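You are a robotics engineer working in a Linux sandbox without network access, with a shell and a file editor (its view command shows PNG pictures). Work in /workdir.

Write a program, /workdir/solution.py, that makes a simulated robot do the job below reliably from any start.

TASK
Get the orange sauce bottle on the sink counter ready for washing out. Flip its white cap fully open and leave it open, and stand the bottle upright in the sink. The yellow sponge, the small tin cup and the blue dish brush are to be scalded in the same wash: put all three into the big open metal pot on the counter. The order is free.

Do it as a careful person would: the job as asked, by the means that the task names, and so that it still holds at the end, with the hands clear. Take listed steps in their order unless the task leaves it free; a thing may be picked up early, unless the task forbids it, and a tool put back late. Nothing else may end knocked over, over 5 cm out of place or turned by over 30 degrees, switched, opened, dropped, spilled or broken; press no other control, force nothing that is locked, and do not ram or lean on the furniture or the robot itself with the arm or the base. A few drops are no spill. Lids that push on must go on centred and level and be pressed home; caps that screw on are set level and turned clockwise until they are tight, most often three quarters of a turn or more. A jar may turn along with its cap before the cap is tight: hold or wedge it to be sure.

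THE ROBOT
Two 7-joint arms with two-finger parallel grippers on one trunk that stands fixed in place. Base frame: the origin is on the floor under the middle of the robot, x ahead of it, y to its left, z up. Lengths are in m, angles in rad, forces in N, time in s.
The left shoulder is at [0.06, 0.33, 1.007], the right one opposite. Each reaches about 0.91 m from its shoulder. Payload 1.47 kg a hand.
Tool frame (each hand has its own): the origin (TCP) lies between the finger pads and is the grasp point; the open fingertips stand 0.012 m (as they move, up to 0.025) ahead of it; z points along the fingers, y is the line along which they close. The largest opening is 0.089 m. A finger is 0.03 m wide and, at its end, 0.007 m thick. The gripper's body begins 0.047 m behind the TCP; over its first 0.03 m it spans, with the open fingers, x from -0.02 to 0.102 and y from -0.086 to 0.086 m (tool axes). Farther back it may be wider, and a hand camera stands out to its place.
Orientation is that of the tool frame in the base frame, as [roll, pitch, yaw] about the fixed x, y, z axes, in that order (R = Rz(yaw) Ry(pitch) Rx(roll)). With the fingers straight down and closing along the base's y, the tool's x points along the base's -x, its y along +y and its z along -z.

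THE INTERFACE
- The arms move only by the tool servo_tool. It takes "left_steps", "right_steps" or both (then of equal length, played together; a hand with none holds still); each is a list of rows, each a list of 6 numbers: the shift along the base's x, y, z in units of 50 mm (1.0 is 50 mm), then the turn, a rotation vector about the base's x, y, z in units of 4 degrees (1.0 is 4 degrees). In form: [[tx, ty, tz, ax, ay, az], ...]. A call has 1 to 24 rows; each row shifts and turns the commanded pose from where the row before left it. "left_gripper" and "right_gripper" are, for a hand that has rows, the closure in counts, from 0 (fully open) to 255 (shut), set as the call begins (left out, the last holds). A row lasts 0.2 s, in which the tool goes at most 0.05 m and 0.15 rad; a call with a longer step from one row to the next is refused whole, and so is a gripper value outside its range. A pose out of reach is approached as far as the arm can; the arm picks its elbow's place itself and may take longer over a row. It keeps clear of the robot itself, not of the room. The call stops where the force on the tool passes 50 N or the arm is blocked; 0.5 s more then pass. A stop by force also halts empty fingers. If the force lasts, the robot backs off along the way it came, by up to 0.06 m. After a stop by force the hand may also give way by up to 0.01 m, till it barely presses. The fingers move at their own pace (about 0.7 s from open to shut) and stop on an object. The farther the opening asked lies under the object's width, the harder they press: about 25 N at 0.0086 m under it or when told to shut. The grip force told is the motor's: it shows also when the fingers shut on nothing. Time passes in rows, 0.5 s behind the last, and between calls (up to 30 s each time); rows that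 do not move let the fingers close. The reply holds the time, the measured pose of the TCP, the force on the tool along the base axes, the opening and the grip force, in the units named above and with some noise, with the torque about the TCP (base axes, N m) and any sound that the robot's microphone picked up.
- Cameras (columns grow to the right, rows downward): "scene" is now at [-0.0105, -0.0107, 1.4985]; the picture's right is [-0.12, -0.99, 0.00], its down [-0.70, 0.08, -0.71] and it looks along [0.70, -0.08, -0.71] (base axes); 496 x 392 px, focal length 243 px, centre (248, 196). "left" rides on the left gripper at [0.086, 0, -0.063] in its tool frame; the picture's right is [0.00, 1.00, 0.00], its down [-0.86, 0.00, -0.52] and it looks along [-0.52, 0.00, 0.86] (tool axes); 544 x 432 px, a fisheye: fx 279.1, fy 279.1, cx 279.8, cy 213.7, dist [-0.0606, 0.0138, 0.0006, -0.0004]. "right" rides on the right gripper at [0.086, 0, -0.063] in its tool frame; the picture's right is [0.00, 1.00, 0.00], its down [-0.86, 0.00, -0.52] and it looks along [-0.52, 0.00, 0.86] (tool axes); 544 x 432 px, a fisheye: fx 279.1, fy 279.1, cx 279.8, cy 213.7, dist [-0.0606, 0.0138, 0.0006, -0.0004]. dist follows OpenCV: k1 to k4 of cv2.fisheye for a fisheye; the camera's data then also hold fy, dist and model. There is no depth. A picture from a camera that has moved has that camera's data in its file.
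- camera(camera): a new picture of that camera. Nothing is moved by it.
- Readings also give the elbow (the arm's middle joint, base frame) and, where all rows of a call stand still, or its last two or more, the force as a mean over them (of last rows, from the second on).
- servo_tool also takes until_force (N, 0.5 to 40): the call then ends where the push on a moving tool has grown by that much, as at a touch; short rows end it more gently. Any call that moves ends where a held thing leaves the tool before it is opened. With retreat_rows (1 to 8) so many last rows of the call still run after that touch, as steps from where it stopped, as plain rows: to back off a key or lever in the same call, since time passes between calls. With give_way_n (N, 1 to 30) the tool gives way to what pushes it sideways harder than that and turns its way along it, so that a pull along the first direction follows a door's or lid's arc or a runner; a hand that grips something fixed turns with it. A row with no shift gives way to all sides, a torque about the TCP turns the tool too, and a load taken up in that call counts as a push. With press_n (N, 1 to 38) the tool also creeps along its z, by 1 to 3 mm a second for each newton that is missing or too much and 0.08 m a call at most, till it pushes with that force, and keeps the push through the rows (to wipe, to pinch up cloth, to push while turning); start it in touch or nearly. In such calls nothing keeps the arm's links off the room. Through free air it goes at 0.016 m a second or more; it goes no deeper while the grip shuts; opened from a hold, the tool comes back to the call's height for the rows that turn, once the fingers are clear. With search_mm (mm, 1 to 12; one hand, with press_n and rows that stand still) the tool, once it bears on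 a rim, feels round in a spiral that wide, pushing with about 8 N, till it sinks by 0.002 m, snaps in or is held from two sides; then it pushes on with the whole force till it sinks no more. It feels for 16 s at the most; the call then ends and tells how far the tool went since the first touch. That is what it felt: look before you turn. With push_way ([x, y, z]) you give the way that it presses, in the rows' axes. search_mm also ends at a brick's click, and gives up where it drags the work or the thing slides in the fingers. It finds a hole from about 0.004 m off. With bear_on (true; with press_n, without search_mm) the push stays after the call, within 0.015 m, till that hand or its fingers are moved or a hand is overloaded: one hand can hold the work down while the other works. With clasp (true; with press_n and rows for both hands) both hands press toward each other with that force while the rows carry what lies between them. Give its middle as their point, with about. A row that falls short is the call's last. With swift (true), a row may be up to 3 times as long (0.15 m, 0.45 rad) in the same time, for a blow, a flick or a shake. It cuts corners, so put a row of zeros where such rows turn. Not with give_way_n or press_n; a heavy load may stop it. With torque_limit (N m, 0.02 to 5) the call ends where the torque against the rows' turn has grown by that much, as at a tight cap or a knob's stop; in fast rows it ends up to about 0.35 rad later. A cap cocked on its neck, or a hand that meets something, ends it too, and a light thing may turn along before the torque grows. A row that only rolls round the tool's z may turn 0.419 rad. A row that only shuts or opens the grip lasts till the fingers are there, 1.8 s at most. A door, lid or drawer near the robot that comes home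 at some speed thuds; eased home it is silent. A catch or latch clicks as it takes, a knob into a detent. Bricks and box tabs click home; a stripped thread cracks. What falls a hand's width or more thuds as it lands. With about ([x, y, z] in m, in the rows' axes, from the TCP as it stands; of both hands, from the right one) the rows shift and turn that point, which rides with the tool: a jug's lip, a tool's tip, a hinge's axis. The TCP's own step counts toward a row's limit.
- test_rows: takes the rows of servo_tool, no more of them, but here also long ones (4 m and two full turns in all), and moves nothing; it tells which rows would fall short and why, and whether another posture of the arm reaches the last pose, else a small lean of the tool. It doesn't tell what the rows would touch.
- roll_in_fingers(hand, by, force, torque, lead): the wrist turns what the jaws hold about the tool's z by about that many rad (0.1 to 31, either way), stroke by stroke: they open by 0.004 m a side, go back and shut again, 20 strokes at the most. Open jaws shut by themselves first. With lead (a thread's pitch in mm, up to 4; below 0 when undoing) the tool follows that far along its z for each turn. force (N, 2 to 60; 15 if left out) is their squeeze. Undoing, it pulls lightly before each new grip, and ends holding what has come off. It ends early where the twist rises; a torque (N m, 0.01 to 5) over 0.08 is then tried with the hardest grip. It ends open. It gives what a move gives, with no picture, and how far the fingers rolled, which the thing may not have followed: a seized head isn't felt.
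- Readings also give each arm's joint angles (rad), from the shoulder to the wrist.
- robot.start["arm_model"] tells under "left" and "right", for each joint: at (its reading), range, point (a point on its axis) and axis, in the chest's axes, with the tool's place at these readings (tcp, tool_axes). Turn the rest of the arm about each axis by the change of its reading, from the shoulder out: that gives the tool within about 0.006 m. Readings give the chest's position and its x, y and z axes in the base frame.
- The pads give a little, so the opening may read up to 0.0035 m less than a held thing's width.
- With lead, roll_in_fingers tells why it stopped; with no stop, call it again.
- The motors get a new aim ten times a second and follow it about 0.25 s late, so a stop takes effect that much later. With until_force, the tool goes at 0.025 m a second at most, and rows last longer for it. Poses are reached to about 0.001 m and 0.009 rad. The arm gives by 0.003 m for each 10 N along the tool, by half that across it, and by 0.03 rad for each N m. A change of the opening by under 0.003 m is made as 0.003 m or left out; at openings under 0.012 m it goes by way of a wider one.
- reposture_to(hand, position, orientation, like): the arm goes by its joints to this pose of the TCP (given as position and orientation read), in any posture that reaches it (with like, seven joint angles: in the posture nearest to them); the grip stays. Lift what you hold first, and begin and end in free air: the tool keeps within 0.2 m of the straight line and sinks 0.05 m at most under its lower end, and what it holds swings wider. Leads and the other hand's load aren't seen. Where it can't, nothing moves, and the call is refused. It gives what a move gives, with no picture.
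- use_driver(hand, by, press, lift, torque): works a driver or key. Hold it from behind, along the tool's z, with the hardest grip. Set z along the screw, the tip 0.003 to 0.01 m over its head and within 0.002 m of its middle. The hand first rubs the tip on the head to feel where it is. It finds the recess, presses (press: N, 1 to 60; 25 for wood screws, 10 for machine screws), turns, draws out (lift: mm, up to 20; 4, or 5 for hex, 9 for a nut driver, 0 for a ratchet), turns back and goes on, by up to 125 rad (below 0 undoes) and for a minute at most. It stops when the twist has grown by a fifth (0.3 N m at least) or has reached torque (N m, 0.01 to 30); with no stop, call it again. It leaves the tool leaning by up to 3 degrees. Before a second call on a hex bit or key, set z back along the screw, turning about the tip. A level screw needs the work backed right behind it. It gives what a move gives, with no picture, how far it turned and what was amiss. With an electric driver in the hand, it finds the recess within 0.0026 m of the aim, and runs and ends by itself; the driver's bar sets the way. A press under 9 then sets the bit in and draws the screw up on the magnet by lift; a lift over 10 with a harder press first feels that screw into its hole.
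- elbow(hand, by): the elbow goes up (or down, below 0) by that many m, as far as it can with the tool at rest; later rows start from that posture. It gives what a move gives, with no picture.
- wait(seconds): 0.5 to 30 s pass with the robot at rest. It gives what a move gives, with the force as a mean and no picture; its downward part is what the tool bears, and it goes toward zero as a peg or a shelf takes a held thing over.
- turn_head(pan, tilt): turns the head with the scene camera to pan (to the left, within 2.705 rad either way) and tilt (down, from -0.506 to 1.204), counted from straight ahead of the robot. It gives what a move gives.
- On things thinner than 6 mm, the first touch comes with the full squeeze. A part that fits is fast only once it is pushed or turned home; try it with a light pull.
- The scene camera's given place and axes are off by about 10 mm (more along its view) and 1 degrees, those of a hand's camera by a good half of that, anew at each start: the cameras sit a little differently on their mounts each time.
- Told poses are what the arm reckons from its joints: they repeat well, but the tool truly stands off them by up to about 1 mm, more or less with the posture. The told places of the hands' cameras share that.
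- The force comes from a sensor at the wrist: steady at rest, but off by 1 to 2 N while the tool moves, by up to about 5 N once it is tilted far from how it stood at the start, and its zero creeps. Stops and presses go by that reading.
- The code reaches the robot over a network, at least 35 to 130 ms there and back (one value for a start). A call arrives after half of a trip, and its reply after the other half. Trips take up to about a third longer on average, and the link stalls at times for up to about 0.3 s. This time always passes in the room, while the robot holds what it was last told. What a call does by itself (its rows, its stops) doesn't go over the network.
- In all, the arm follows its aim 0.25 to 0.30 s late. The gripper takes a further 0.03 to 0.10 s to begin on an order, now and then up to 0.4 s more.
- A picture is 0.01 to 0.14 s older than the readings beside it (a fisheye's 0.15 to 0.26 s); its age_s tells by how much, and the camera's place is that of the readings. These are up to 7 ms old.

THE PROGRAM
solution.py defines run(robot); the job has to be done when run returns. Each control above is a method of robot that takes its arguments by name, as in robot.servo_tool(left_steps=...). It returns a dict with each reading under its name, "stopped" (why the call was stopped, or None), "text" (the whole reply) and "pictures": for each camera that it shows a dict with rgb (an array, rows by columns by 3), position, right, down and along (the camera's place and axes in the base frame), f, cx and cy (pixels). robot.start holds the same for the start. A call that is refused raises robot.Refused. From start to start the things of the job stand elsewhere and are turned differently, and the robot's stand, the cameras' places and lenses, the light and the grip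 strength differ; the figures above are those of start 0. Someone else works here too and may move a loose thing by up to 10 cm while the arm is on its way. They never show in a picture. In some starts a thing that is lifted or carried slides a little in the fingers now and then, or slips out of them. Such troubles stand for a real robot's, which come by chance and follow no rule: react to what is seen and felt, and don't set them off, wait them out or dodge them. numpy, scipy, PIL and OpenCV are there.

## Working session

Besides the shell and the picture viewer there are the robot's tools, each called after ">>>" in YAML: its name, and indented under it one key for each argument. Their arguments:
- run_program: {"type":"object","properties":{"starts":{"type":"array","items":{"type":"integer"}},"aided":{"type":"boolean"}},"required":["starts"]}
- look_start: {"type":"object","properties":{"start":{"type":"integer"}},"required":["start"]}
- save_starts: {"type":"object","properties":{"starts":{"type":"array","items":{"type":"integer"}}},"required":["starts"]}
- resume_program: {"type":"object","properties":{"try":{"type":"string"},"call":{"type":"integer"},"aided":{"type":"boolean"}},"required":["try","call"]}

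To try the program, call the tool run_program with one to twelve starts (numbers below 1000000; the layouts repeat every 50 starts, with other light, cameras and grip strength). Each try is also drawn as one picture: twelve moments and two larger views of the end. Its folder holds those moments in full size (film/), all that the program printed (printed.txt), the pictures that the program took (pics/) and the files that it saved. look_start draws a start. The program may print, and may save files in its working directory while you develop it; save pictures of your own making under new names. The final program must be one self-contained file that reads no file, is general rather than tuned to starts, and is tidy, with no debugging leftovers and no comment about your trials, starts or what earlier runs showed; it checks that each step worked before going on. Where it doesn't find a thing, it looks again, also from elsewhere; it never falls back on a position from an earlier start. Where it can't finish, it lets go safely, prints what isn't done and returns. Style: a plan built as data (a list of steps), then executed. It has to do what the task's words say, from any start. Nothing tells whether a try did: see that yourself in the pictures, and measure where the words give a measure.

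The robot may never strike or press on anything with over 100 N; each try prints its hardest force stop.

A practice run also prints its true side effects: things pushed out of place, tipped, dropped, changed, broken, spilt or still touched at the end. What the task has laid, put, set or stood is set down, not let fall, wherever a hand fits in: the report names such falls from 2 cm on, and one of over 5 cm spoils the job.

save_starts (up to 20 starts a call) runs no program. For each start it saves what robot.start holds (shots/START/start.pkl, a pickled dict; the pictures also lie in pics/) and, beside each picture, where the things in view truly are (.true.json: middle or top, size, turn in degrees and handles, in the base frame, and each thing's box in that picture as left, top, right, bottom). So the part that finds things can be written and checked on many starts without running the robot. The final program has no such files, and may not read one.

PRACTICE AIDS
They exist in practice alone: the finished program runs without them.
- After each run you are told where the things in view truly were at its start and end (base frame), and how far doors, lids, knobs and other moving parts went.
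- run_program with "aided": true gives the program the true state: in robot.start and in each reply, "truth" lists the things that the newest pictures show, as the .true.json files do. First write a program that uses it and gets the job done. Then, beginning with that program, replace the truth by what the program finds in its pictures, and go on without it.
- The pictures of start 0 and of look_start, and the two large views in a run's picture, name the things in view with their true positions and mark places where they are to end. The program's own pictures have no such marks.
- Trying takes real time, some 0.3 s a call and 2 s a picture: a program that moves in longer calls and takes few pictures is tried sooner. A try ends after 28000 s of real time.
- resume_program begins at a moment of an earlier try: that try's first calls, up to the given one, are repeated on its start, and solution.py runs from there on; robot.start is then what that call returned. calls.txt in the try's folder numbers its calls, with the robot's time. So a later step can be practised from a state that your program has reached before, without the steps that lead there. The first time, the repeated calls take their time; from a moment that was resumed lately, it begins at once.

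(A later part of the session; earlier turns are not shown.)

```bash
cd /workdir && cat src/e_plan.py src/f_body.py
```

```text
# ---------------------------------------------------------------- choosing poses

@dataclass
class Grip:
    point: tuple            # where the pads bear, in the thing's axes
    sides: tuple            # camera sides that close the jaws the right way, from the thing's turn
    leans: range
    best_lean: float
    opening: float
    widths: tuple           # least and greatest reading of a good hold
    squeeze: float = 0.0    # the opening to ask for
    tilt: float = 0.0       # how far from upright it may be let go in the pot
    yaws: tuple = (0,)      # turns in which the left hand takes it well


GRIPS = {
    "sponge": Grip((0, 0, 0.013), (0, 180), range(-25, 36, 5), 0, OPEN, (0.040, 0.066), 0.046, 30, (90, 120, 60)),
    "cup": Grip((0, 0, 0.036), tuple(range(0, 360, 10)), range(-35, 31, 5), 5, OPEN, (0.068, 0.083), 0.0, 25),
    "brush": Grip((0, 0, 0.023), (0, 180), range(0, 41, 5), 40, 0.055, (0.009, 0.028), 0.0, 45, (90, -90, 60, -120)),
    "bottle": Grip((0, 0, 0.187), (0, 180), range(-20, 26, 5), 0, 0.07, (0.035, 0.044)),
}
HOVER = 0.07
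WRIST_LIMIT = 145.0


def rate(room, hand, poses, width, load=None, without=()):
    """The clearance along some poses, up to what is ample; below 0 if the arm can't take them."""
    if any(abs(wrist_turn(hand, pose)) > WRIST_LIMIT for pose in poses) or spare_reach(hand, poses[0]) < 0:
        return -1.0
    return min(0.022, *(room.clearance(hand, pose, width, load, without) for pose in poses))


def grasps(room, hand, thing):
    """All the ways in which the hand can take the thing, the best first, with their clearances."""
    grip, found = GRIPS[thing.name], []
    tip = fingertip(grip.widths[0])
    for side in grip.sides:
        for lean in grip.leans:
            pose = Pose(thing.frame().to_room(np.array(grip.point)), hand_axes(thing.yaw + side, lean))
            pose = pose.backed(tip - 0.012)
            lowest = pose.to_room(block((-0.015, 0.015), (0,), (tip,)))[:, 2].min()
            pose = pose.shifted(max(0.0, thing.position[2] + 0.005 - lowest) * UP)
            gap = rate(room, hand, [pose.backed(d) for d in (0, HOVER / 2, HOVER)], grip.opening, without=[thing.name])
            if gap > 0.006 and spare_reach(hand, within_reach(hand, pose.backed(HOVER))) > 0:
                worth = gap - 0.0004 * abs(lean - grip.best_lean) - 0.00002 * abs(wrist_turn(hand, pose))
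                found.append((worth, gap, pose))
    return [(pose, gap) for _, gap, pose in sorted(found, key=lambda entry: -entry[0])]


def easy_to_take(room, thing):
    """Whether the left hand has room to take the thing with about the lean that suits it."""
    return any(gap > 0.015 and abs(np.degrees(np.linalg.norm(pose.lean())) - abs(GRIPS[thing.name].best_lean)) < 12
               for pose, gap in grasps(room, "left", thing)[:1])


WORK, WORK_YAW = np.array([-0.19, 0.28, 0.0]), -150.0      # the bottle between the hands, from the sink's middle
SIDE_HOVER = 0.045
FLIP_EDGE = np.array([0.015, 0.0, 0.025])                   # upper edge of the shut fingertips, in tool axes
FLIP_START = (0.045, 0.187, 72)                             # that edge's x and z in the bottle's axes, and the lean
FLIP_PATH = [(0.0205, 0.200, 70), (0.020, 0.208, 62), (0.0135, 0.218, 52), (0.002, 0.226, 50),
             (-0.013, 0.232, 50), (-0.027, 0.232, 50)]


def side_hold(bottle):
    """The pose that holds the bottle by its flat faces and leaves its cap free."""
    return Pose(bottle.frame().to_room(np.array([0.0, -0.01, 0.10])), hand_axes(bottle.yaw + 90, 80))


def flip_pose(bottle, x, z, lean):
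    """The pose whose shut fingers point at the thumb tab, with their upper edge at x and z in the bottle's axes."""
    axes = hand_axes(bottle.yaw + 180, lean)
    return Pose(bottle.frame().to_room(np.array([x, 0.0, z])) - axes @ FLIP_EDGE, axes)


def ready_to_flip(room, bottle):
    """Whether the left hand has room to hold the bottle while the right one flips its lid."""
    hold = side_hold(bottle)
    return (abs(wrap(bottle.yaw - WORK_YAW)) < 10 and np.linalg.norm(bottle.position - room.sink - WORK) < 0.08
            and rate(room, "left", [hold, hold.backed(SIDE_HOVER)], OPEN, without=["bottle"]) > 0.012
            and rate(room, "right", [flip_pose(bottle, *stage) for stage in (FLIP_START, FLIP_PATH[-1])],
                     0.0, without=["bottle"]) > 0.012)


@dataclass
class Load:
    """A thing in the hand, with the tool's pose in the thing's own axes."""
    thing: Thing
    grasp: Pose

    @staticmethod
    def of(thing, pose):
        frame = thing.frame()
        return Load(thing, Pose(frame.to_tool(pose.position), frame.axes.T @ pose.axes))

    def points(self):
        """Points of the thing in tool axes."""
        return self.grasp.to_tool(replace(self.thing, position=np.zeros(3), yaw=0.0).points()[::3])

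    def pose_for(self, thing):
        """The tool's pose that stands the load in the place of thing."""
        frame = thing.frame()
        return Pose(frame.to_room(self.grasp.position), frame.axes @ self.grasp.axes)

    def carried_by(self, pose):
        """The load as it is when the tool has this pose, and its tilt."""
        axes = pose.axes @ self.grasp.axes.T
        thing = replace(self.thing, position=pose.position - axes @ self.grasp.position, yaw=azimuth_of(axes[:, 0]))
        return thing, float(np.degrees(np.arccos(np.clip(axes[2, 2], -1, 1))))


def route(room, hand, start, goal, width, load=None):
    """The lowest clear way from start to goal, as a list of poses; None if there is none."""
    points, without = (None, []) if load is None else (load.points(), [load.thing.name])
    upright = load is not None and load.thing.name == "bottle"

    def gap(pose):
        low = pose.to_room(hand_balls(round(width, 3))[0][:8] if points is None else points)
        return min(room.clearance(hand, pose, width, points, without), room.above_surfaces(low).min() + 0.012,
                   spare_reach(hand, pose) + 0.025)

    needed = min(0.022, gap(start), gap(goal)) - 0.003
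    best, best_gap = None, min(0.008, needed)

    def via(pose, z, toward, shift):
        aim = SHOULDERS[hand] if toward == "shoulder" else room.pot
        raised = Pose(np.r_[(pose.position + shift * heading(azimuth_of(aim - pose.position)))[:2], z], pose.axes)
        return raised if upright else within_reach(hand, raised)

    def ways():
        yield [start, goal]
        for rise in np.arange(0.0, 0.25, 0.04):
            z = max(start.position[2], goal.position[2]) + rise
            yield [start, via(start, z, "pot", -0.05), goal]
            for toward, shift in (("shoulder", 0.0), ("shoulder", 0.06), ("pot", -0.05), ("shoulder", 0.14)):
                yield [start, via(start, z, toward, shift), via(goal, z, toward, shift), goal]

    for way in ways():
        least = 1.0
        for pose in steps_along(hand, way, 0.025, 12):
            least = min(least, gap(pose))
            if least < best_gap:
                break
        if least >= needed:
            return way
        if least > best_gap:
            best, best_gap = way, least
    return best


POT_PLACES = {"sponge": (135.0, 0.055), "cup": (-95.0, 0.052), "brush": (180.0, 0.0)}   # bearing and radius


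def way_into_pot(room, load, width):
    """Poses of the left hand from above the rim down to where the load meets the bottom of the pot."""
    name, points = load.thing.name, load.points()
    away = outward("left", room.pot)
    bearing, radius = POT_PLACES[name]
    place = room.pot + radius * heading(away + bearing)
    others = [other for other, thing in room.things.items() if other == name or room.in_pot(thing)]
    outside = [other for other in room.things if other == name or other not in others]

    def pose_at(q, side, lowest):
        axes = Rotation.from_rotvec(np.radians([q[2], q[3], 0])).as_matrix() @ hand_axes(side)
        return Pose(room.pot + (q[0], q[1], lowest - (points @ axes[2]).min()), axes)

    def slack(pose):
        return min(room.clearance("left", pose, width, None, [name], True) - 0.012, spare_reach("left", pose),
                   room.from_pot(pose.to_room(points), True).min() - 0.007,
                   (WRIST_LIMIT - abs(wrist_turn("left", pose))) / 1000)

    def worth(q):
        pose = pose_at(q, q[4], POT_FLOOR)
        thing, tilt = load.carried_by(pose)
        apart = room.from_things(pose.to_room(points), outside).min()
        return (5 * min(slack(pose), 0.0) + 0.5 * min(slack(pose), 0.005) + min(apart, 0.005) - 0.0005 * tilt
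                - 0.4 * np.linalg.norm((thing.position - place)[:2]))

    lean = 10 * heading(away - 90)[:2]
    bottom = max((climb(worth, [0, 0, *lean, away + side], (0.01, 0.01, 5, 5, 15)) for side in (-120, -40, 40, 120)), key=worth)
    side, q, way = bottom[4], bottom[:4], [pose_at(bottom, bottom[4], POT_FLOOR)]
    for lowest in np.linspace(POT_FLOOR, POT_HEIGHT + 0.025, 8)[1:]:
        def ease(p, last=q):
            change = np.linalg.norm((p - last) * (1, 1, 0.002, 0.002))
            return min(slack(pose_at(p, side, lowest)), 0.008) - 0.1 * change
        q = climb(ease, q, (0.005, 0.005, 3, 3))
        way.insert(0, pose_at(q, side, lowest))
    return way if min(slack(pose) for pose in steps_along("left", way, 0.01, 5)) > -0.007 else None


def free_spots(room, thing, yaws, wish):
    """Places where the thing stands well on the counter, the nearest to wish first."""
    grid = Grid(room.sink[0] + np.array([FRONT, 0.0]), room.sink[1] + np.array([RIGHT, TOWEL - 0.04]), 0.01)
    spots = grid.at(room.level).reshape(-1, 3)
    spots = spots[(room.on_counter(spots) > 0.03) & (room.free_space(spots + 0.01 * UP, [thing.name]) > 0.05)]
    for spot in spots[np.argsort(np.linalg.norm((spots - wish)[:, :2], axis=1))]:
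        for yaw in yaws:
            moved = replace(thing, position=spot, yaw=yaw)
            points = moved.points()
            if room.on_counter(points).min() > 0.015 and room.free_space(points, [thing.name]).min() > 0.025:
                yield moved


def lookouts(room, hand, target, distance, start, count, height):
    """Poses from which the hand's camera sees the target, well apart from each other."""
    sight = np.array([-np.sin(np.radians(22)), 0.0, np.cos(np.radians(22))])
    options = []
    for far in (distance, distance + 0.06, distance + 0.12):
        for side in range(-120, 121, 30):
            for lean in (0, 22, 45):
                axes = hand_axes(outward(hand, target) + side, lean)
                pose = Pose(target - axes @ (CAMERA + far * sight), axes)
                line = np.linspace(pose.to_room(CAMERA), target, 20)[:-3]
                if (rate(room, hand, [pose], OPEN) > 0.02 and pose.position[2] > room.level + height
                        and room.from_pot(line, room.from_pot(target[None])[0] < 0).min() > 0.01):
                    options.append(pose)
        if len(options) >= 3 * count:
            break
    chosen = sorted(options, key=lambda pose: np.linalg.norm(pose.position - start.position)
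                    + 0.001 * abs(wrist_turn(hand, pose) - wrist_turn(hand, start)))[:1]
    while 0 < len(chosen) < min(count, len(options)):
        chosen.append(max(options, key=lambda pose: min(
            np.linalg.norm(pose.to_room(CAMERA) - other.to_room(CAMERA)) for other in chosen)
            - 0.0002 * abs(wrist_turn(hand, pose) - wrist_turn(hand, chosen[-1]))))
    return chosen


# ---------------------------------------------------------------- moving the robot

class Trouble(Exception):
    """A step didn't go as planned."""


class Body:
    """The robot's controls in terms of poses and openings."""

    def __init__(self, robot):
        self.robot, self.reading = robot, robot.start
        self.mounts = {}
        self.trail = {hand: [] for hand in SHOULDERS}

    def call(self, control, **arguments):
        try:
            self.reading = getattr(self.robot, control)(**arguments)
        except self.robot.Refused as refusal:
            raise Trouble(f"{control} was refused: {refusal}") from None
        return self.reading["stopped"]

    def pose(self, hand):
        return Pose(np.array(self.reading[f"{hand}_position"]),
                    Rotation.from_euler("xyz", self.reading[f"{hand}_orientation"]).as_matrix())

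    def width(self, hand):
        return self.reading[f"{hand}_width"]

    def squeezes(self, hand):
        return self.reading[f"{hand}_grasp_force"] > 1.5

    def force(self, hand):
        self.call("wait", seconds=0.6)
        return np.array(self.reading[f"{hand}_mean force"])

    def look(self, hand):
        self.call("wait", seconds=0.5)
        pose = self.pose(hand)
        view = View(hand, self.robot.camera(camera=hand)["pictures"][hand], (pose.position, pose.axes, self.width(hand)))
        return view.mount(self.mounts.get(hand, np.zeros(6)))

    def jaws(self, hand, opening):
        self.call("servo_tool", **{f"{hand}_steps": [[0.0] * 6], f"{hand}_gripper": round(255 * (1 - opening / OPEN))})
        return self.width(hand)

    def follow(self, hand, poses, step=0.03, spin=7.0, touch=None):
        """Move through the poses. With touch, stop at that force and tell whether it came."""
        ahead = steps_along(hand, [self.pose(hand), *poses], step, spin)
        while ahead:
            ahead = steps_along(hand, [self.pose(hand), ahead[0]], 0.045, 8.0) + ahead[1:]
            part, ahead = [self.pose(hand), *ahead[:24]], ahead[24:]
            rows = [np.r_[(b.position - a.position) / 0.05,
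                          Rotation.from_matrix(b.axes @ a.axes.T).as_rotvec(degrees=True) / 4].tolist()
                    for a, b in zip(part, part[1:])]
            stopped = self.call("servo_tool", **{f"{hand}_steps": rows}, **({"until_force": touch} if touch else {}))
            misses = [pose.distance(self.pose(hand)) for pose in part]
            self.trail[hand] += part[:np.argmin(misses) + 1]
            if stopped and touch and "as was asked" in stopped:
                return True
            if stopped or misses[-1] > 0.02:
                raise Trouble(f"the {hand} arm didn't get there: {stopped or 'out of reach'}")
        return False

    def retrace(self, hand, mark, step=0.02):
        """Go back along the way that the hand came, to where its trail had the length mark."""
        back = self.trail[hand][mark:][::-1]
        corners = back[:1]
        for pose in back[1:]:
            if pose.distance(corners[-1]) > 0.7 * step:
                corners.append(pose)
        self.follow(hand, corners[1:] + back[-1:], 2 * step)
        del self.trail[hand][mark:]

    def reposture(self, hand, pose):
        """Go to a pose in free air with the elbow up and the wrist unwound."""
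        stopped = self.call("reposture_to", hand=hand, position=pose.position.tolist(),
                            orientation=Rotation.from_matrix(pose.axes).as_euler("xyz").tolist(),
                            like=[0.0, -0.95, 0.0, 2.43, 0.0, 1.16, 0.0])
        if stopped:
            raise Trouble(f"the {hand} arm didn't get to its rest: {stopped}")
```

```bash
cd /workdir && cat src/g_job.py src/z_debug.py; cat build.sh
```

```text
# ---------------------------------------------------------------- the job

COUNTER_HEIGHT = 0.83
SURVEY = {  # place of the hand; camera side, lean and where to
    "left": [((0.36, 0.40, 1.15), (0, 31, 0)), ((0.60, 0.42, 1.12), (0, 31, 0)), ((0.50, 0.30, 1.13), (80, 10, 0)),
             ((0.55, 0.15, 1.13), (-110, 10, -20)), ((0.50, 0.05, 1.15), (-25, 60, -25))],
    "right": [((0.36, -0.25, 1.15), (0, 31, 0)), ((0.58, -0.22, 1.10), (0, 31, 0)),
              ((0.48, -0.15, 1.10), (-70, 10, 20)), ((0.48, -0.22, 1.10), (80, 10, 0))],
}
ABOVE_ALL = 0.28                            # height over the counter at which the hand clears all things
SEARCH = [(-0.12, 0.65), (0.08, 0.55), (-0.18, 0.35), (-0.18, 0.1), (0.08, 0.15), (-0.15, -0.15)]
RELAY = np.array([-0.21, 0.15, 0.0])        # where both hands reach well; all three from the sink's middle
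SINK_PLACES = [(-0.035, 0.0), (-0.05, -0.03), (-0.045, 0.04), (-0.02, -0.08), (-0.02, 0.08)]
LIFT = 0.015


class Job:
    def __init__(self, robot):
        self.body, self.room = Body(robot), None
        self.surveyed = self.flipped = self.stood = False
        self.potted, self.doubted = set(), set()

    # ---- getting about

    def go(self, hand, goal, load=None):
        way = route(self.room, hand, self.body.pose(hand), goal, self.body.width(hand), load)
        if way is None:
            raise Trouble(f"no clear way for the {hand} arm")
        if load is None:
            self.body.follow(hand, way[1:])
        elif load.thing.name != "bottle":
            self.body.follow(hand, way[1:], 0.02, 5.0)
        elif self.body.follow(hand, way[1:], 0.005, 2.0, touch=3.0):
            raise Trouble("the bottle has touched something")

    def rise(self, hand):
        pose = self.body.pose(hand)
        climb_by = max(0.0, self.room.level + ABOVE_ALL - pose.position[2])
        self.body.follow(hand, [within_reach(hand, pose.shifted(climb_by * UP))], 0.02)

    def park(self, hand):
        if self.body.pose(hand).distance(PARK[hand]) < 0.005:
            return
        try:
            if self.room is not None:
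                self.go(hand, PARK[hand])
        except Trouble:
            self.rise(hand)
        self.body.reposture(hand, PARK[hand])

    def use(self, hand):
        self.park(OTHER[hand])

    def nearer_hand(self, place):
        return "left" if place[1] - self.room.sink[1] > WORK[1] + 0.05 else "right"

    # ---- looking

    def survey(self):
        body, views = self.body, []
        for hand in PARK:
            body.jaws(hand, OPEN)
        self.clear_hands()
        for hand, stations in SURVEY.items():
            for position, axes in stations:
                body.follow(hand, [Pose(np.array(position), hand_axes(*axes))])
                views.append(body.look(hand))
            body.follow(hand, [PARK[hand]])
        if self.room is None:
            level, body.mounts = calibrate(views, COUNTER_HEIGHT)
            sink = find_sink(views, level)
            if sink is None:
                raise Trouble("the sink isn't seen")
        room = self.room or Room(sink)
        pot = find_pot(views, room.grid(room.level), room.level)
        if pot is None:
            raise Trouble("the pot isn't seen")
        moved = 0.0 if room.pot is None else pot - room.pot
        room.things = {name: replace(room.things[name], position=room.things[name].position + moved)
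                       for name in self.potted}
        room.pot, room.handles, self.room = pot, find_handles(pot, views), room
        for name in ("bottle", "brush", "sponge", "cup"):
            if name not in self.potted:
                self.note(room.find(name, views))
        self.surveyed = True

    def note(self, thing):
        if thing is not None:
            self.room.things[thing.name] = replace(thing, lid_angle=LID_STOP * (thing.name == "bottle" and self.flipped))

    def known(self, name):
        """The thing; if it hasn't been seen yet, it is looked for from other places."""
        for place in self.room.sink + np.pad(SEARCH, ((0, 0), (0, 1))):
            if name not in self.room.things:
                views = self.views_round(self.nearer_hand(place), place, 0.4, 3, height=ABOVE_ALL)
                self.note(self.room.find(name, views) if views else None)
        if name not in self.room.things:
            raise Trouble(f"the {name} isn't seen")
        return self.room.things[name]

    def views_round(self, hand, target, distance, count, near=None, height=0.1):
        self.use(hand)
        views = []
        for pose in lookouts(self.room, hand, target, distance, near or self.body.pose(hand), count, height):
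            self.go(hand, pose)
            views.append(self.body.look(hand))
        return views

    def confirm(self, name, views):
        """Make sure that the thing is still where it was seen, and refine its place."""
        if not views:
            raise Trouble(f"there is no place to look at the {name} from")
        known = self.room.things[name]
        thing = known.fitted(views)
        if (min(thing.certainty([view]) for view in views) < 0.8 * SHAPES[name].sure
                or np.linalg.norm(thing.position - known.position) > 0.012):
            raise Trouble(f"the {name} isn't where it was")
        self.room.things[name] = thing
        return thing

    def watch(self, view, target):
        """Make sure that what stands round the target hasn't been moved."""
        room = self.room
        gone = [name for name, thing in room.things.items()
                if name != target and name not in self.potted and view.shows(thing.points()) > 0.9
                and room.views_of(thing, [view]) and thing.fitted([view]).certainty([view]) < 0.7 * SHAPES[name].sure]
        if pot_has_left(room.pot, view):
            gone.append("pot")
        for name in set(gone) - self.doubted:
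            self.doubted.add(name)
            raise Trouble(f"the {name} isn't where it was")

    # ---- taking and setting down

    def take(self, hand, load):
        """Look at the thing once more from close by, and grip it."""
        body, name = self.body, load.thing.name
        grip = GRIPS[name]
        body.jaws(hand, grip.opening)
        hover = within_reach(hand, load.pose_for(load.thing).backed(HOVER))
        views = self.views_round(hand, load.thing.position + SHAPES[name].level * UP, 0.3, 1, hover)
        self.confirm(name, views)
        self.watch(views[0], name)
        self.go(hand, hover)
        views.append(body.look(hand))
        grasp = load.pose_for(self.confirm(name, views))
        mark = len(body.trail[hand])
        body.follow(hand, [within_reach(hand, grasp.backed(0.8 * HOVER))])
        touched = body.follow(hand, [grasp], 0.005, touch=4.0)
        problem = f"the fingers met something on their way to the {name}"
        if not touched or body.pose(hand).distance(grasp) < 0.006:
            body.jaws(hand, grip.squeeze)
            if self.holds(hand, name):
                return
            problem = f"the fingers missed the {name}"
        body.jaws(hand, grip.opening)
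        body.retrace(hand, mark)
        raise Trouble(problem)

    def holds(self, hand, name):
        least, greatest = GRIPS[name].widths
        return least < self.body.width(hand) < greatest and self.body.squeezes(hand)

    def lower(self, hand, way, early):
        """Follow the way down till the load is borne, which may be early by so much."""
        body, bottom = self.body, way[-1]
        touched = (body.follow(hand, [*way[:-1], bottom.shifted(0.012 * UP)], 0.005, touch=4.0)
                   or body.follow(hand, [bottom.shifted(-0.012 * UP)], 0.002, touch=3.0))
        if not touched or body.pose(hand).position[2] - bottom.position[2] > early:
            raise Trouble("the load didn't come to rest where it should")

    def let_go(self, hand, name, mark):
        """Open the fingers and draw them back; out of the pot along the trail, which entered it at mark."""
        body = self.body
        body.jaws(hand, GRIPS[name].opening)
        if self.room.from_pot(body.pose(hand).position[None])[0] < 0.03:
            body.retrace(hand, mark)
        else:
            body.follow(hand, [within_reach(hand, body.pose(hand).backed(HOVER))], 0.015)

    def carry(self, hand, load, way, early=0.02):
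        """Take the thing, set it down at the end of the way and draw back; put it back if that fails."""
        body, room, name = self.body, self.room, load.thing.name
        self.take(hand, load)
        origin = body.pose(hand)
        body.trail[hand].clear()
        lifted = above = 0
        try:
            body.follow(hand, [origin.shifted(LIFT * UP)], 0.005)
            lifted = above = len(body.trail[hand])
            self.go(hand, way[0], load)
            above = len(body.trail[hand])
            if not self.holds(hand, name):
                raise Trouble(f"the {name} has slipped")
            if name != "bottle" and pot_has_left(room.pot, body.look(hand)) and "pot" not in self.doubted:
                self.doubted.add("pot")
                raise Trouble("the pot isn't where it was")
            self.lower(hand, way, early)
        except Trouble:
            if self.holds(hand, name):
                body.retrace(hand, lifted)
                body.follow(hand, [origin.shifted(-0.005 * UP)], 0.002, touch=3.0)
            self.let_go(hand, name, above)
            raise
        thing, rest = (load.carried_by(pose)[0] for pose in (body.pose(hand), way[-1]))
        level = room.level + POT_FLOOR if room.in_pot(thing) else rest.position[2]
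        room.things[name] = replace(thing, position=np.r_[thing.position[:2], level])
        self.let_go(hand, name, above)

    def shift(self, name, spots):
        """Move a thing to the first of the spots that a hand can bring it to."""
        room, thing = self.room, self.known(name)
        first = self.nearer_hand(thing.position)
        for hand in (first, OTHER[first]):
            loads = [Load.of(thing, pose) for pose, _ in grasps(room, hand, thing)[:12]]
            for spot, load in product(spots, loads):
                pose = load.pose_for(spot)
                top = pose.shifted((room.level + LIFT - spot.position[2]) * UP)
                if rate(room, hand, [top, pose, pose.backed(HOVER)], GRIPS[name].opening, without=[name]) > 0.012:
                    self.carry(hand, load, [top, pose])
                    return True
        return False

    # ---- the three things for the pot

    def plan_for_pot(self, name):
        room, thing = self.room, self.known(name)
        for pose, _ in grasps(room, "left", thing)[:12:3]:
            load = Load.of(thing, pose)
            way = way_into_pot(room, load, GRIPS[name].opening)
            if way is not None and load.carried_by(way[-1])[1] < GRIPS[name].tilt:
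                return load, way
        return None

    def bring_near(self, name):
        """Set the thing down where the left hand can take it well."""
        room, thing = self.room, self.known(name)
        wish = thing.position if grasps(room, "left", thing) else room.sink + RELAY
        spots = (spot for spot in islice(free_spots(room, thing, GRIPS[name].yaws, wish), 400)
                 if np.linalg.norm(spot.position - thing.position) > 0.03 and easy_to_take(room, spot))
        if not self.shift(name, list(islice(spots, 20))):
            raise Trouble(f"neither hand can move the {name}")

    def look_into_pot(self, name):
        views = self.views_round("left", self.room.pot + POT_FLOOR * UP, 0.42, 2, height=ABOVE_ALL)
        return any(seen_in_pot(name, self.room.pot, view) for view in views)

    def put_in_pot(self, name):
        room = self.room
        if name not in room.things and self.look_into_pot(name):
            room.things[name] = Thing(name, room.pot + POT_FLOOR * UP, 0.0)
        else:
            plan = self.plan_for_pot(name)
            if plan is None:
                self.bring_near(name)
                plan = self.plan_for_pot(name)
            if plan is None:
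                raise Trouble(f"no way into the pot for the {name}")
            self.carry("left", *plan, early=0.04)
            if not (seen_in_pot(name, room.pot, self.body.look("left")) or self.look_into_pot(name)):
                raise Trouble(f"the {name} isn't seen in the pot")
        self.potted.add(name)

    # ---- the bottle

    def read_cap(self):
        cap = self.known("bottle").position + CAP[0] * UP
        views = self.views_round(self.nearer_hand(cap), cap, 0.2, 3)
        self.room.things["bottle"] = cap_as_seen(self.confirm("bottle", views), views)
        return self.room.things["bottle"]

    def bottle_to_work(self):
        room = self.room
        spots = islice(free_spots(room, room.things["bottle"], [WORK_YAW], room.sink + WORK), 100)
        if not self.shift("bottle", [spot for spot in spots if ready_to_flip(room, spot)][:10]):
            raise Trouble("the bottle can't be brought between the hands")

    def hold_bottle(self):
        body, bottle = self.body, self.room.things["bottle"]
        body.jaws("left", OPEN)
        views = self.views_round("left", bottle.position + SHAPES["bottle"].level * UP, 0.26, 1)
        self.go("left", side_hold(self.confirm("bottle", views)).backed(SIDE_HOVER))
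        hold = side_hold(self.confirm("bottle", [*views, body.look("left")]))
        body.follow("left", [hold.backed(SIDE_HOVER)])
        if body.follow("left", [hold], 0.005, touch=3.0) or not 0.046 < body.jaws("left", 0.0) < 0.054:
            self.release_bottle()
            raise Trouble("the left hand missed the bottle")

    def release_bottle(self):
        self.body.jaws("left", OPEN)
        self.body.follow("left", [self.body.pose("left").backed(SIDE_HOVER)], 0.015)
        self.rise("left")

    def flip_lid(self):
        """Find the cap by touch, push its tab up and over, and go on till the lid is felt at its stop."""
        body, bottle = self.body, self.room.things["bottle"]
        body.jaws("right", 0.0)
        self.go("right", flip_pose(bottle, 0.07, 0.24, 55))
        body.follow("right", [flip_pose(bottle, *FLIP_START), flip_pose(bottle, 0.03, *FLIP_START[1:])], 0.01, 4.0)
        if not body.follow("right", [flip_pose(bottle, 0.014, *FLIP_START[1:])], 0.001, touch=2.0):
            body.follow("right", [flip_pose(bottle, *FLIP_START), flip_pose(bottle, 0.07, 0.24, 55)], 0.01, 4.0)
            raise Trouble("the fingers didn't find the cap")
        offset = bottle.frame().to_tool(body.pose("right").to_room(FLIP_EDGE))[0] - 0.0197
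        body.follow("right", [flip_pose(bottle, x + offset, z, lean) for x, z, lean in FLIP_PATH], 0.002, 2.0)
        rest = body.force("right")
        for angle in range(116, 176, 4):
            swing = turn((0, -1, 0), angle)
            x, _, z = HINGE + swing @ (0.038, 0, 0)
            body.follow("right", [flip_pose(bottle, x + offset, z, 50)], 0.002)
            if (rest - body.force("right")) @ bottle.frame().axes @ swing @ UP > 2.0:
                break
        body.follow("right", [flip_pose(bottle, x + 0.012, z + 0.018, 50), flip_pose(bottle, 0.03, 0.27, 50)], 0.01)
        self.room.things["bottle"] = replace(bottle, lid_angle=LID_STOP)

    def open_cap(self):
        if not ready_to_flip(self.room, self.read_cap()):
            self.bottle_to_work()
        self.hold_bottle()
        try:
            self.flip_lid()
        finally:
            self.release_bottle()
        if self.read_cap().lid_angle < LID_STOP - 12:
            raise Trouble("the lid isn't fully open")
        self.flipped, self.stood = True, False

    def stand_in_sink(self):
        room, bottle = self.room, self.known("bottle")
        if bottle.position[2] > room.level - BASIN_DEPTH / 2:
            floor = room.sink - BASIN_DEPTH * UP
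            spots = [replace(bottle, position=floor + (x, y, 0), yaw=bottle.yaw + angle)
                     for angle in (-25, 0, 25, -90, 90) for x, y in SINK_PLACES]
            if not self.shift("bottle", spots):
                self.bottle_to_work()
                raise Trouble("the bottle couldn't be brought into the sink from where it stood")
        self.flipped &= self.read_cap().lid_angle > LID_STOP - 30
        self.stood = True

    def clear_hands(self):
        for hand in PARK:
            self.park(hand)


@dataclass
class Step:
    title: str
    action: Callable
    is_done: Callable


PLAN = [
    Step("look round", Job.survey, lambda job: job.surveyed),
    *(Step(f"put the {name} into the pot", partial(Job.put_in_pot, name=name), lambda job, name=name: name in job.potted)
      for name in ("sponge", "cup", "brush")),
    Step("flip the cap fully open", Job.open_cap, lambda job: job.flipped),
    Step("stand the bottle in the sink", Job.stand_in_sink, lambda job: job.stood),
    Step("take the hands away", Job.clear_hands,
         lambda job: all(job.body.pose(hand).distance(PARK[hand]) < 0.02 for hand in PARK)),
]
ATTEMPTS = 4
ROUNDS = 40


def run(robot):
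    """Always do the first step that isn't done; after any trouble, the room has to be looked at anew."""
    job, failures = Job(robot), Counter()
    for _ in range(ROUNDS):
        steps = [step for step in PLAN if not step.is_done(job) and failures[step.title] < ATTEMPTS]
        if not steps or failures[PLAN[0].title] == ATTEMPTS:
            break
        try:
            steps[0].action(job)
        except Trouble as trouble:
            print(f"Trouble in the step '{steps[0].title}': {trouble}")
            failures[steps[0].title] += 1
            job.surveyed = False
    for step in PLAN[1:]:
        if not step.is_done(job):
            print(f"Not done: {step.title}")


import pickle as _pk, time as _tm, traceback as _tb
np.set_printoptions(suppress=True, linewidth=200, precision=4)
_N = [0]
_LOG = open('log.txt', 'w')
def log(*a): print(*a, file=_LOG, flush=True)
def _d(h, p): return f"{p.position.round(4)} side {p.camera_side():.0f} turn {wrist_turn(h,p):.0f} lean {np.degrees(p.lean()[:2]).round()} reach {spare_reach(h,p):.3f}"
def _t(t): return f"{t.name} {t.position.round(4)} yaw {t.yaw:.1f} lid {t.lid_angle:.0f}"
_look = Body.look
def look(self, hand):
    v = _look(self, hand); _N[0] += 1
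    _pk.dump({k: x for k, x in v.__dict__.items() if k != 'maps'}, open(f'v{_N[0]:02d}.pkl', 'wb'))
    log(f'  view {_N[0]} {hand}')
    return v
Body.look = look
_call = Body.call
def call(self, control, **a):
    r = _call(self, control, **a); R = self.reading
    h = a.get('hand') or ('left' if 'left_steps' in a else 'right' if 'right_steps' in a else None)
    if h:
        extra = [l for l in R['text'].split('\n') if not l.startswith(('left', 'right', 'chest', 'head', 'clock'))]
        log(f"  {R['clock']:.1f} {control[:5]} {h} n={len(a.get(h+'_steps', []))} g={a.get(h+'_gripper')} u={a.get('until_force')} -> {_d(h, self.pose(h))} F {R[h+'_wrist_force']} w {R[h+'_width']} gf {R[h+'_grasp_force']} q {np.round(R[h+'_joint angles'],2)}", *[e[:150] for e in extra])
    return r
Body.call = call
_force = Body.force
def force(self, hand):
    f = _force(self, hand); log('  force', hand, f); return f
Body.force = force
_survey = Job.survey
def survey(self):
    t = _tm.time(); _survey(self); r = self.room
    log('SURVEY sink', r.sink, 'pot', r.pot - r.sink, {k: np.round(v * 1000, 1) for k, v in self.body.mounts.items()}, round(_tm.time() - t))
    for x in r.things.values(): log('   ', _t(x), 'rel', (x.position - r.sink).round(3))
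    print('survey', round(self.body.reading['clock']), r.sink[:2].round(2), *[f"{k[:2]} {(x.position - r.sink).round(3)[:2]} {x.yaw:.0f}" for k, x in r.things.items() if k not in self.potted])
Job.survey = survey
_confirm = Job.confirm
def confirm(self, name, views):
    if not views: return _confirm(self, name, views)
    k = self.room.things[name]; t = k.fitted(views)
    log('CONFIRM', _t(t), 'shift', ((t.position - k.position) * 1000).round(1), round(wrap(t.yaw - k.yaw), 1), 'cert', [round(t.certainty([v]), 2) for v in views])
    return _confirm(self, name, views)
Job.confirm = confirm
_watch = Job.watch
def watch(self, view, target):
    r = self.room
    log('WATCH', [(n, round(view.shows(t.points()), 2), bool(r.views_of(t, [view])), round(t.fitted([view]).certainty([view]), 2)) for n, t in r.things.items() if n != target and n not in self.potted])
    return _watch(self, view, target)
Job.watch = watch
_cap = cap_as_seen
def cap_as_seen(b, views):
    r = _cap(b, views)
    log('CAP', _t(r), 'tab', [round(tab_support(replace(r, yaw=r.yaw + h), [v]), 1) for v in views for h in (0, 180)])
    print('cap', round(r.yaw), r.lid_angle)
    return r
_carry = Job.carry
def carry(self, hand, load, way, *a, **k):
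    log('CARRY', hand, _t(load.thing), '\n    grasp', _d(hand, load.pose_for(load.thing)), '\n    end', _d(hand, way[-1]), 'tilt', round(load.carried_by(way[-1])[1]))
    _carry(self, hand, load, way, *a, **k)
    log('SET', _t(self.room.things[load.thing.name]))
Job.carry = carry
PLAN[0].action = Job.survey
_sip = seen_in_pot
def seen_in_pot(*a):
    r = _sip(*a); log('INPOT', a[0], r); return r
_phl = pot_has_left
def pot_has_left(*a):
    r = _phl(*a); log('POTLEFT', r); return r
_init = Trouble.__init__
def init(self, *a):
    _init(self, *a); log('TROUBLE', *a)
Trouble.__init__ = init
_run = run
def run(robot):
    t = _tm.time()
    try: _run(robot)
    except Exception: log(_tb.format_exc()); print(_tb.format_exc()[-900:])
    print('real', round(_tm.time() - t), 'views', _N[0])
#!/bin/sh
cd /workdir; if [ "$1" = final ]; then cat src/[a-y]_*.py > solution.py; else cat src/[a-z]_*.py > solution.py; fi; python3 -m py_compile solution.py; wc -l solution.py
```

```bash
cd /workdir && cat fake.py; cat tmp/ikb.py; cat tmp/exp_head.py; cat tmp/exp1.py; cat dv.py; cat lg.sh; cat ed.py; cat sheet.py; ls runs | tail -30
```

```text
from dv import *
import dv, xlib
TH=pickle.load(open('tmp/things.pkl','rb'))
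def desc(h,p): return f"{p.position.round(3)} side {p.camera_side():.0f} turn {wrist_turn(h,p):.0f} lean {np.degrees(p.lean()[:2]).round()} reach {spare_reach(h,p):.3f}"
class FB(Body):
    def __init__(s): s.p=dict(PARK); s.w={'left':OPEN,'right':OPEN}; s.trail={'left':[],'right':[]}; s.held=None; s.len=0; s.minreach=1; s.maxreach=0; s.mounts={}
    def pose(s,h): return s.p[h]
    def width(s,h): return s.w[h]
    def force(s,h): return np.zeros(3)
    def look(s,h): return 1
    def jaws(s,h,o): s.w[h]=max(o,s.held or 0) ; s.held=None; return s.w[h]
    def reposture(s,h,p): s.p[h]=p
    def follow(s,h,poses,step=0.03,spin=7,touch=None):
        st=steps_along(h,[s.p[h],*poses],max(step,0.01),spin); s.trail[h]+=[s.p[h]]+st; s.p[h]=poses[-1]; s.len+=len(st)
        s.minreach=min(s.minreach,*(spare_reach(h,p) for p in st)); s.maxreach=max(s.maxreach,*(spare_reach(h,p) for p in st))
        return step==0.001
class FJ(Job):
    verbose=True
    def survey(s): s.surveyed=True
    def confirm(s,name,views):
        if not views: raise Trouble('no lookout '+name)
        s.body.held=0.05 if name=='bottle' else np.mean(GRIPS[name].widths); return s.known(name)
    def watch(s,*a): pass
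    def holds(s,*a): return True
    def lower(s,h,way,early): s.body.follow(h,way)
    def carry(s,h,load,way,*a,**k):
        s.moves.append(load.thing.name[:2]+h[0].upper())
        if s.verbose:
            th,tilt=load.carried_by(way[-1])
            print('  ',load.thing.name,h,'grasp',desc(h,load.pose_for(load.thing)),'\n        end',desc(h,way[-1]),'tilt %.0f'%tilt,'rel',(th.position-s.room.sink).round(3))
        Job.carry(s,h,load,way,*a,**k)
dv.cap_as_seen=lambda b,v:b
dv.seen_in_pot=lambda *a:True
dv.pot_has_left=lambda *a:False
def mk(s):
    T=TH[s]; room=Room(T['sink']); room.pot=T['pot']; room.handles=130
    for n in ('bottle','brush','sponge'): room.things[n]=Thing(n,*T[n])
    room.things['cup']=Thing('cup',T['sink']+[-0.025,0.542,0],0)
    j=FJ.__new__(FJ); Job.__init__(j,type('R',(),{'start':None})); j.body=FB(); j.room=room; j.surveyed=True; j.moves=[]
    return j
def play(j):
    bad=[]
    for step in PLAN[1:]:
      for k in range(2):
        try: step.action(j); break
        except Trouble as t:
            bad.append(f'{step.title}: {t}'); j.body=FB()
    return bad
if __name__=='__main__':
    for s in map(int,sys.argv[1:]):
        t=time.time(); j=mk(s); print('== start',s,j.room.sink); bad=play(j); print(bad,'reach %.3f %.3f'%(j.body.minreach,j.body.maxreach),round(time.time()-t))
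import sys; sys.path.insert(0,'/workdir')
from dv import *
import xlib
M=pickle.load(open('shots/0/start.pkl','rb'))['arm_model']
def ik(h,pose,like):
    m=M[h]; like=np.array(like,float)
    def f(q):
        p,R=xlib.fk(m,q); return np.r_[(p-pose.position)*100,Rotation.from_matrix(R@pose.axes.T).as_rotvec()*20,0.3*(q[2]-like[2]),0.01*(q-like)]
    r=least_squares(f,like); return r.x.round(2), round(float(np.linalg.norm(r.fun[:6])),2)
if __name__=='__main__':
  for d in ((-0.1,0.05),(-0.1,0),(-0.1,-0.05),(0,-0.05),(0.05,0.1),(0,0.05),(-0.15,0.05)):
    for yaw in (-150,-140):
        b=Thing('bottle',np.array([0.718+d[0]-0.19,-0.275+d[1]+0.28,0.83]),yaw); h=side_hold(b)
        print(d,yaw)
        for nm,p in (('hover',h.backed(SIDE_HOVER)),('stage',h.backed(SIDE_HOVER).shifted(0.19*UP))):
            print('   L',nm,*ik('left',p,[0,-0.2,0,2.7,-0.7,-0.9,0.3]),*ik('left',p,[0.3,0,0,2.6,2.3,0.9,-2.7]))
        print('   R',*ik('right',flip_pose(b,0.045,0.187,72),[0.7,-0.1,0,2.8,0,-0.9,0]),*ik('right',flip_pose(b,-0.06,0.24,65),[0.7,-0.1,0,2.8,0,-0.6,0]),*ik('right',flip_pose(b,0.05,0.30,65),[0.7,-0.1,0,2.8,0,-0.6,0]))

np.set_printoptions(suppress=True, linewidth=200, precision=4)
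def snap(body, hand, name):
    v = body.look(hand); cv2.imwrite(name + '.png', cv2.cvtColor((255*(v.rgb/255.)**0.7).astype(np.uint8), cv2.COLOR_RGB2BGR)); return v
def Q(body, h): return np.round(body.reading[h + '_joint angles'], 2)
def edge(body, bottle): return (bottle.frame().to_tool(body.pose('right').to_room(FLIP_EDGE)) * 1000).round(1)
def truth(body):
    return [(t.get('name', '')[-8:], {k: v for k, v in t.items() if k in ('middle', 'turned_to', 'angle', 'turn')}) for t in body.reading.get('truth', []) if 'bottle' in str(t)]
def run(robot):
    body = Body(robot)
    bottle = Thing('bottle', np.array([0.4755, 0.0543, 0.8298]), -145.0)
    body.jaws('right', 0.0); body.reposture('right', PARK['right']); print(Q(body, 'right'))
    p = np.array([0.40, -0.12, 1.12]); az = outward('right', p)
    body.follow('right', [Pose(p, hand_axes(az, 31))]); print(Q(body, 'right'))
    body.follow('right', [Pose(p - 0.04 * UP, hand_axes(az, 75))]); print(Q(body, 'right'))
    body.follow('right', [flip_pose(bottle, 0.06, 0.2, 72), flip_pose(bottle, 0.03, 0.187, 72)], 0.015, 4); print(Q(body, 'right'))
    snap(body, 'left', 'e0'); snap(body, 'right', 'er'); print(robot.camera(camera='left').get('truth'))
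    f0, l0 = body.force('right'), body.force('left')
    ax = bottle.frame().axes
    def show(tag):
        f = body.force('right'); print(tag, edge(body, bottle), 'F', ((f - f0) @ ax).round(1), 'L', ((np.array(body.reading['left_mean force']) - l0) @ ax).round(1), (bottle.frame().to_tool(body.pose('left').position) * 1000).round(1))
    for x in (0.024, 0.021, 0.019, 0.018, 0.017, 0.016):
        body.follow('right', [flip_pose(bottle, x, 0.187, 72)], 0.001); show('in')
    snap(body, 'left', 'e1')
    for k, z in enumerate(np.arange(0.189, 0.215, 0.002)):
        body.follow('right', [flip_pose(bottle, 0.0165, z, 72)], 0.001); show(f'up {z:.3f}')
        if k % 2: snap(body, 'left', f'e{k+2}')
import glob,pickle,time,sys
for f in sorted(glob.glob('/workdir/src/[a-y]_*.py')): exec(compile(open(f).read(),f,'exec'))
from geo import save,tile
np.set_printoptions(suppress=True,linewidth=200,precision=4)
CAL=pickle.load(open('tmp/cal12.pkl','rb'))
CAMS={'l':'left','r':'right','s':'scene'}
def V(s,n):
    c=pickle.load(open(f'runs/011_start{s}/{n}.pkl','rb'))
    return View(CAMS[n[0]],c,(*c['tool'],0.089) if 'tool' in c else None).mount(CAL[s][1][CAMS[n[0]]])
def RV(run,n,mount=None):
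    d=glob.glob(f'runs/{run}')[0]; v=View.__new__(View); v.__dict__.update(pickle.load(open(f'{d}/v{n:02d}.pkl','rb'))); v.maps={}
    if mount is not None: v.mount(mount[v.camera])
    return v
ALL='l0 l1 l2 l3 r0 r1 r2 r3'.split()
def bright(v): return (255*(v.rgb/255.)**0.7).astype(np.uint8)
def show(v,parts,size=120,k=3,centre=None):
    uv=np.vstack([v.outline(p)[0] for p in parts]); c=np.round(uv.mean(0) if centre is None else v.project(centre)).astype(int)-size//2
    im=cv2.warpAffine(bright(v),np.array([[k,0,-c[0]*k],[0,k,-c[1]*k]],float),(size*k,size*k),flags=cv2.INTER_CUBIC)
    for p in uv: cv2.circle(im,tuple(np.round((p-c)*k).astype(int).tolist()),1,(0,255,0),-1)
    return im
#!/bin/sh
# usage: lg.sh run from to
sed -e 's/np.float64//g' -e 's/ g=None//' -e 's/ u=None//' -e 's/  */ /g' -e 's/ reach / r /' -e 's/ servo / /' -e 's/ q \[[^]]*\]//' -e 's/stopped in row \([0-9]*\) ([a-z]* hand): the force on the tool changed.*/TOUCH \1/' /workdir/runs/$1/log.txt | awk '/SURVEY/{s=1} s' | sed -n "${2:-1},${3:-400}p" | cut -c1-230
def sub(f,a,b):
    f='/workdir/src/'+f; s=open(f).read(); assert s.count(a)==1,(f,a,s.count(a)); open(f,'w').write(s.replace(a,b))
from dv import *
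run=sys.argv[1]; ns=[]
for a in sys.argv[2:]:
    ns+=list(range(int(a.split('-')[0]),int(a.split('-')[-1])+1))
ims=[]
for n in ns:
    try: im=bright(RV(run,n))
    except FileNotFoundError: continue
    if len(ns)>6: im=cv2.resize(im,None,fx=0.66,fy=0.66,interpolation=cv2.INTER_AREA)
    cv2.putText(im,str(n),(4,20),0,0.7,(0,255,0),2); ims.append(im)
save('tmp/a.png',tile(ims,4 if len(ns)>6 else 3))
011_start11
011_start2
011_start3
011_start4
011_start5
011_start6
011_start7
011_start8
011_start9
012_start0
013_start0
013_start1
013_start4
014_start0
014_start1
014_start2
014_start4
015_start10
015_start11
015_start12
015_start13
015_start2
015_start3
015_start4
015_start5
015_start6
015_start7
015_start8
015_start9
016_start8
```

```bash
cd /workdir && cat runs/016*/printed.txt | head -120; ls runs/016*
```

```text
[-0.04 -1.11 -0.17  2.42 -0.07  1.28 -0.15]
[ 0.31 -0.69  0.18  2.4   0.2   0.89 -0.16]
[ 0.77 -0.72 -0.06  3.08  0.33 -0.55 -0.29]
[ 0.79  0.01  0.18  2.73  0.45 -0.89 -0.18]
[{'name': 'burger sauce bottle flip lid', 'centre': [0.475, 0.054, 1.03], 'handles': [[0.457, 0.042, 1.027]], 'moves': 'turns', 'axis': [-0.55, 0.83, 0.0], 'pivot': [0.492, 0.066, 1.027], 'now': -0.0, 'shut_open': [0.0, 150.0]}, {'name': 'burger sauce bottle', 'centre': [0.475, 0.055, 0.928], 'size': [0.082, 0.052, 0.195], 'yaw': -56.0, 'tilt': 0, 'foot_top_z': [0.83, 1.025]}, {'name': 'kitchen sink', 'top': [0.668, -0.225, 0.703], 'size': [0.22, 0.32], 'yaw': 0.0}, {'name': 'kitchen sponge', 'centre': [0.651, 0.183, 0.848], 'corners': [[0.658, 0.237, 0.85], [0.602, 0.208, 0.85], [0.644, 0.128, 0.85], [0.7, 0.157, 0.85]], 'top_z': 0.862}, {'name': 'stock pot', 'centre': [0.677, 0.135, 0.92], 'size': [0.287, 0.244, 0.18], 'yaw': -50.0, 'tilt': 0, 'foot_top_z': [0.83, 1.01], 'handles':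 [[0.588, 0.241, 0.99], [0.766, 0.029, 0.99]]}, {'name': 'tin cup', 'centre': [0.655, 0.087, 0.861], 'size': [0.08, 0.076, 0.055], 'yaw': 6.0, 'tilt': 180, 'foot_top_z': [0.834, 0.889]}, {'name': 'dish brush', 'centre': [0.682, 0.138, 0.901], 'size': [0.25, 0.05, 0.039], 'yaw': -48.0, 'tilt': 27, 'foot_top_z': [0.825, 0.977], 'handles': [[0.64, 0.183, 0.924]]}]
in [ 23.4  -0.7 186.8] F [-0.  -0.  -0.2] L [-0.2  0.1  0. ] [  0.2 -10.4  99.5]
in [ 21.7  -0.4 186.9] F [-0.2  0.  -0.2] L [-0.2  0.1  0.1] [  0.2 -10.4  99.5]
in [ 19.2   0.1 186.6] F [ 0.1  0.  -0. ] L [-0.1  0.1  0. ] [  0.2 -10.4  99.5]
in [ 18.2   0.7 186.8] F [2.7 0.8 0.1] L [-1.6 -0.   0.1] [ -0.2 -10.5  99.5]
in [ 17.7   0.4 186.9] F [4.7 0.8 0.6] L [-3.   0.8  0. ] [ -0.4 -10.6  99.7]
in [ 16.7  -0.1 187.3] F [5.9 1.6 0.2] L [-3.5  0.7  0.1] [ -1.1 -10.7  99.8]
up 0.189 [ 17.   -0.1 187.2] F [ 5.2  1.1 -1.8] L [-3.4  0.5  0.2] [ -1.  -10.8  99.7]
up 0.191 [ 15.6  -0.2 190.2] F [ 5.7  1.2 -2.3] L [-4.1 -0.1  0.2] [ -1.8 -10.7  99.6]
up 0.193 [ 16.2  -0.7 194.3] F [ 4.4  0.5 -1.9] L [-3.7  0.2  0.2] [ -1.5 -10.5  99.6]
up 0.195 [ 16.1  -0.3 194.8] F [ 4.3 -0.2 -2.3] L [-3.8  0.8  0.1] [ -1.6 -10.3  99.6]
up 0.197 [ 16.2   0.1 196. ] F [ 3.4 -0.3 -2.9] L [-3.1  0.9  0.1] [ -1.1 -10.1  99.7]
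up 0.199 [ 17.2   0.6 196.5] F [ 2.6 -0.3 -6.8] L [-1.8  1.   0.6] [ -0.1  -9.7 100.3]
up 0.201 [ 16.    0.7 200.8] F [  2.3   0.6 -12.4] L [-1.5 -0.1  6.1] [ -1.1  -9.  104. ]
up 0.203 [ 16.3   0.8 202.8] F [  1.5   1.2 -15.3] L [-0.6 -0.6  8.9] [ -0.5  -8.3 105.8]
up 0.205 [ 16.2   0.  207. ] F [-0.1 -0.1 -0.1] L [ 2.2 -0.1 -1.9] [  1.1 -10.3  99.2]
up 0.207 [ 15.5  -0.7 210.6] F [ 0.   0.1 -0.4] L [ 1.7  0.  -2.5] [  1.  -10.2  99.2]
up 0.209 [ 16.3  -0.1 209.8] F [ 0.  -0.  -0.2] L [ 1.7 -0.1 -2.6] [  1.  -10.2  99.2]
up 0.211 [ 16.3  -0.2 209.6] F [ 0.3 -0.1 -0.2] L [ 1.7 -0.  -2.5] [  1.  -10.2  99.2]
up 0.213 [ 16.6   0.3 213.9] F [-0.3  0.1 -0.6] L [ 1.7 -0.  -2.6] [  1.  -10.2  99.2]
calls.txt
e0.png
e1.png
e11.png
e13.png
e3.png
e5.png
e7.png
e9.png
er.png
film
film.png
pics
printed.txt
solution.py
```

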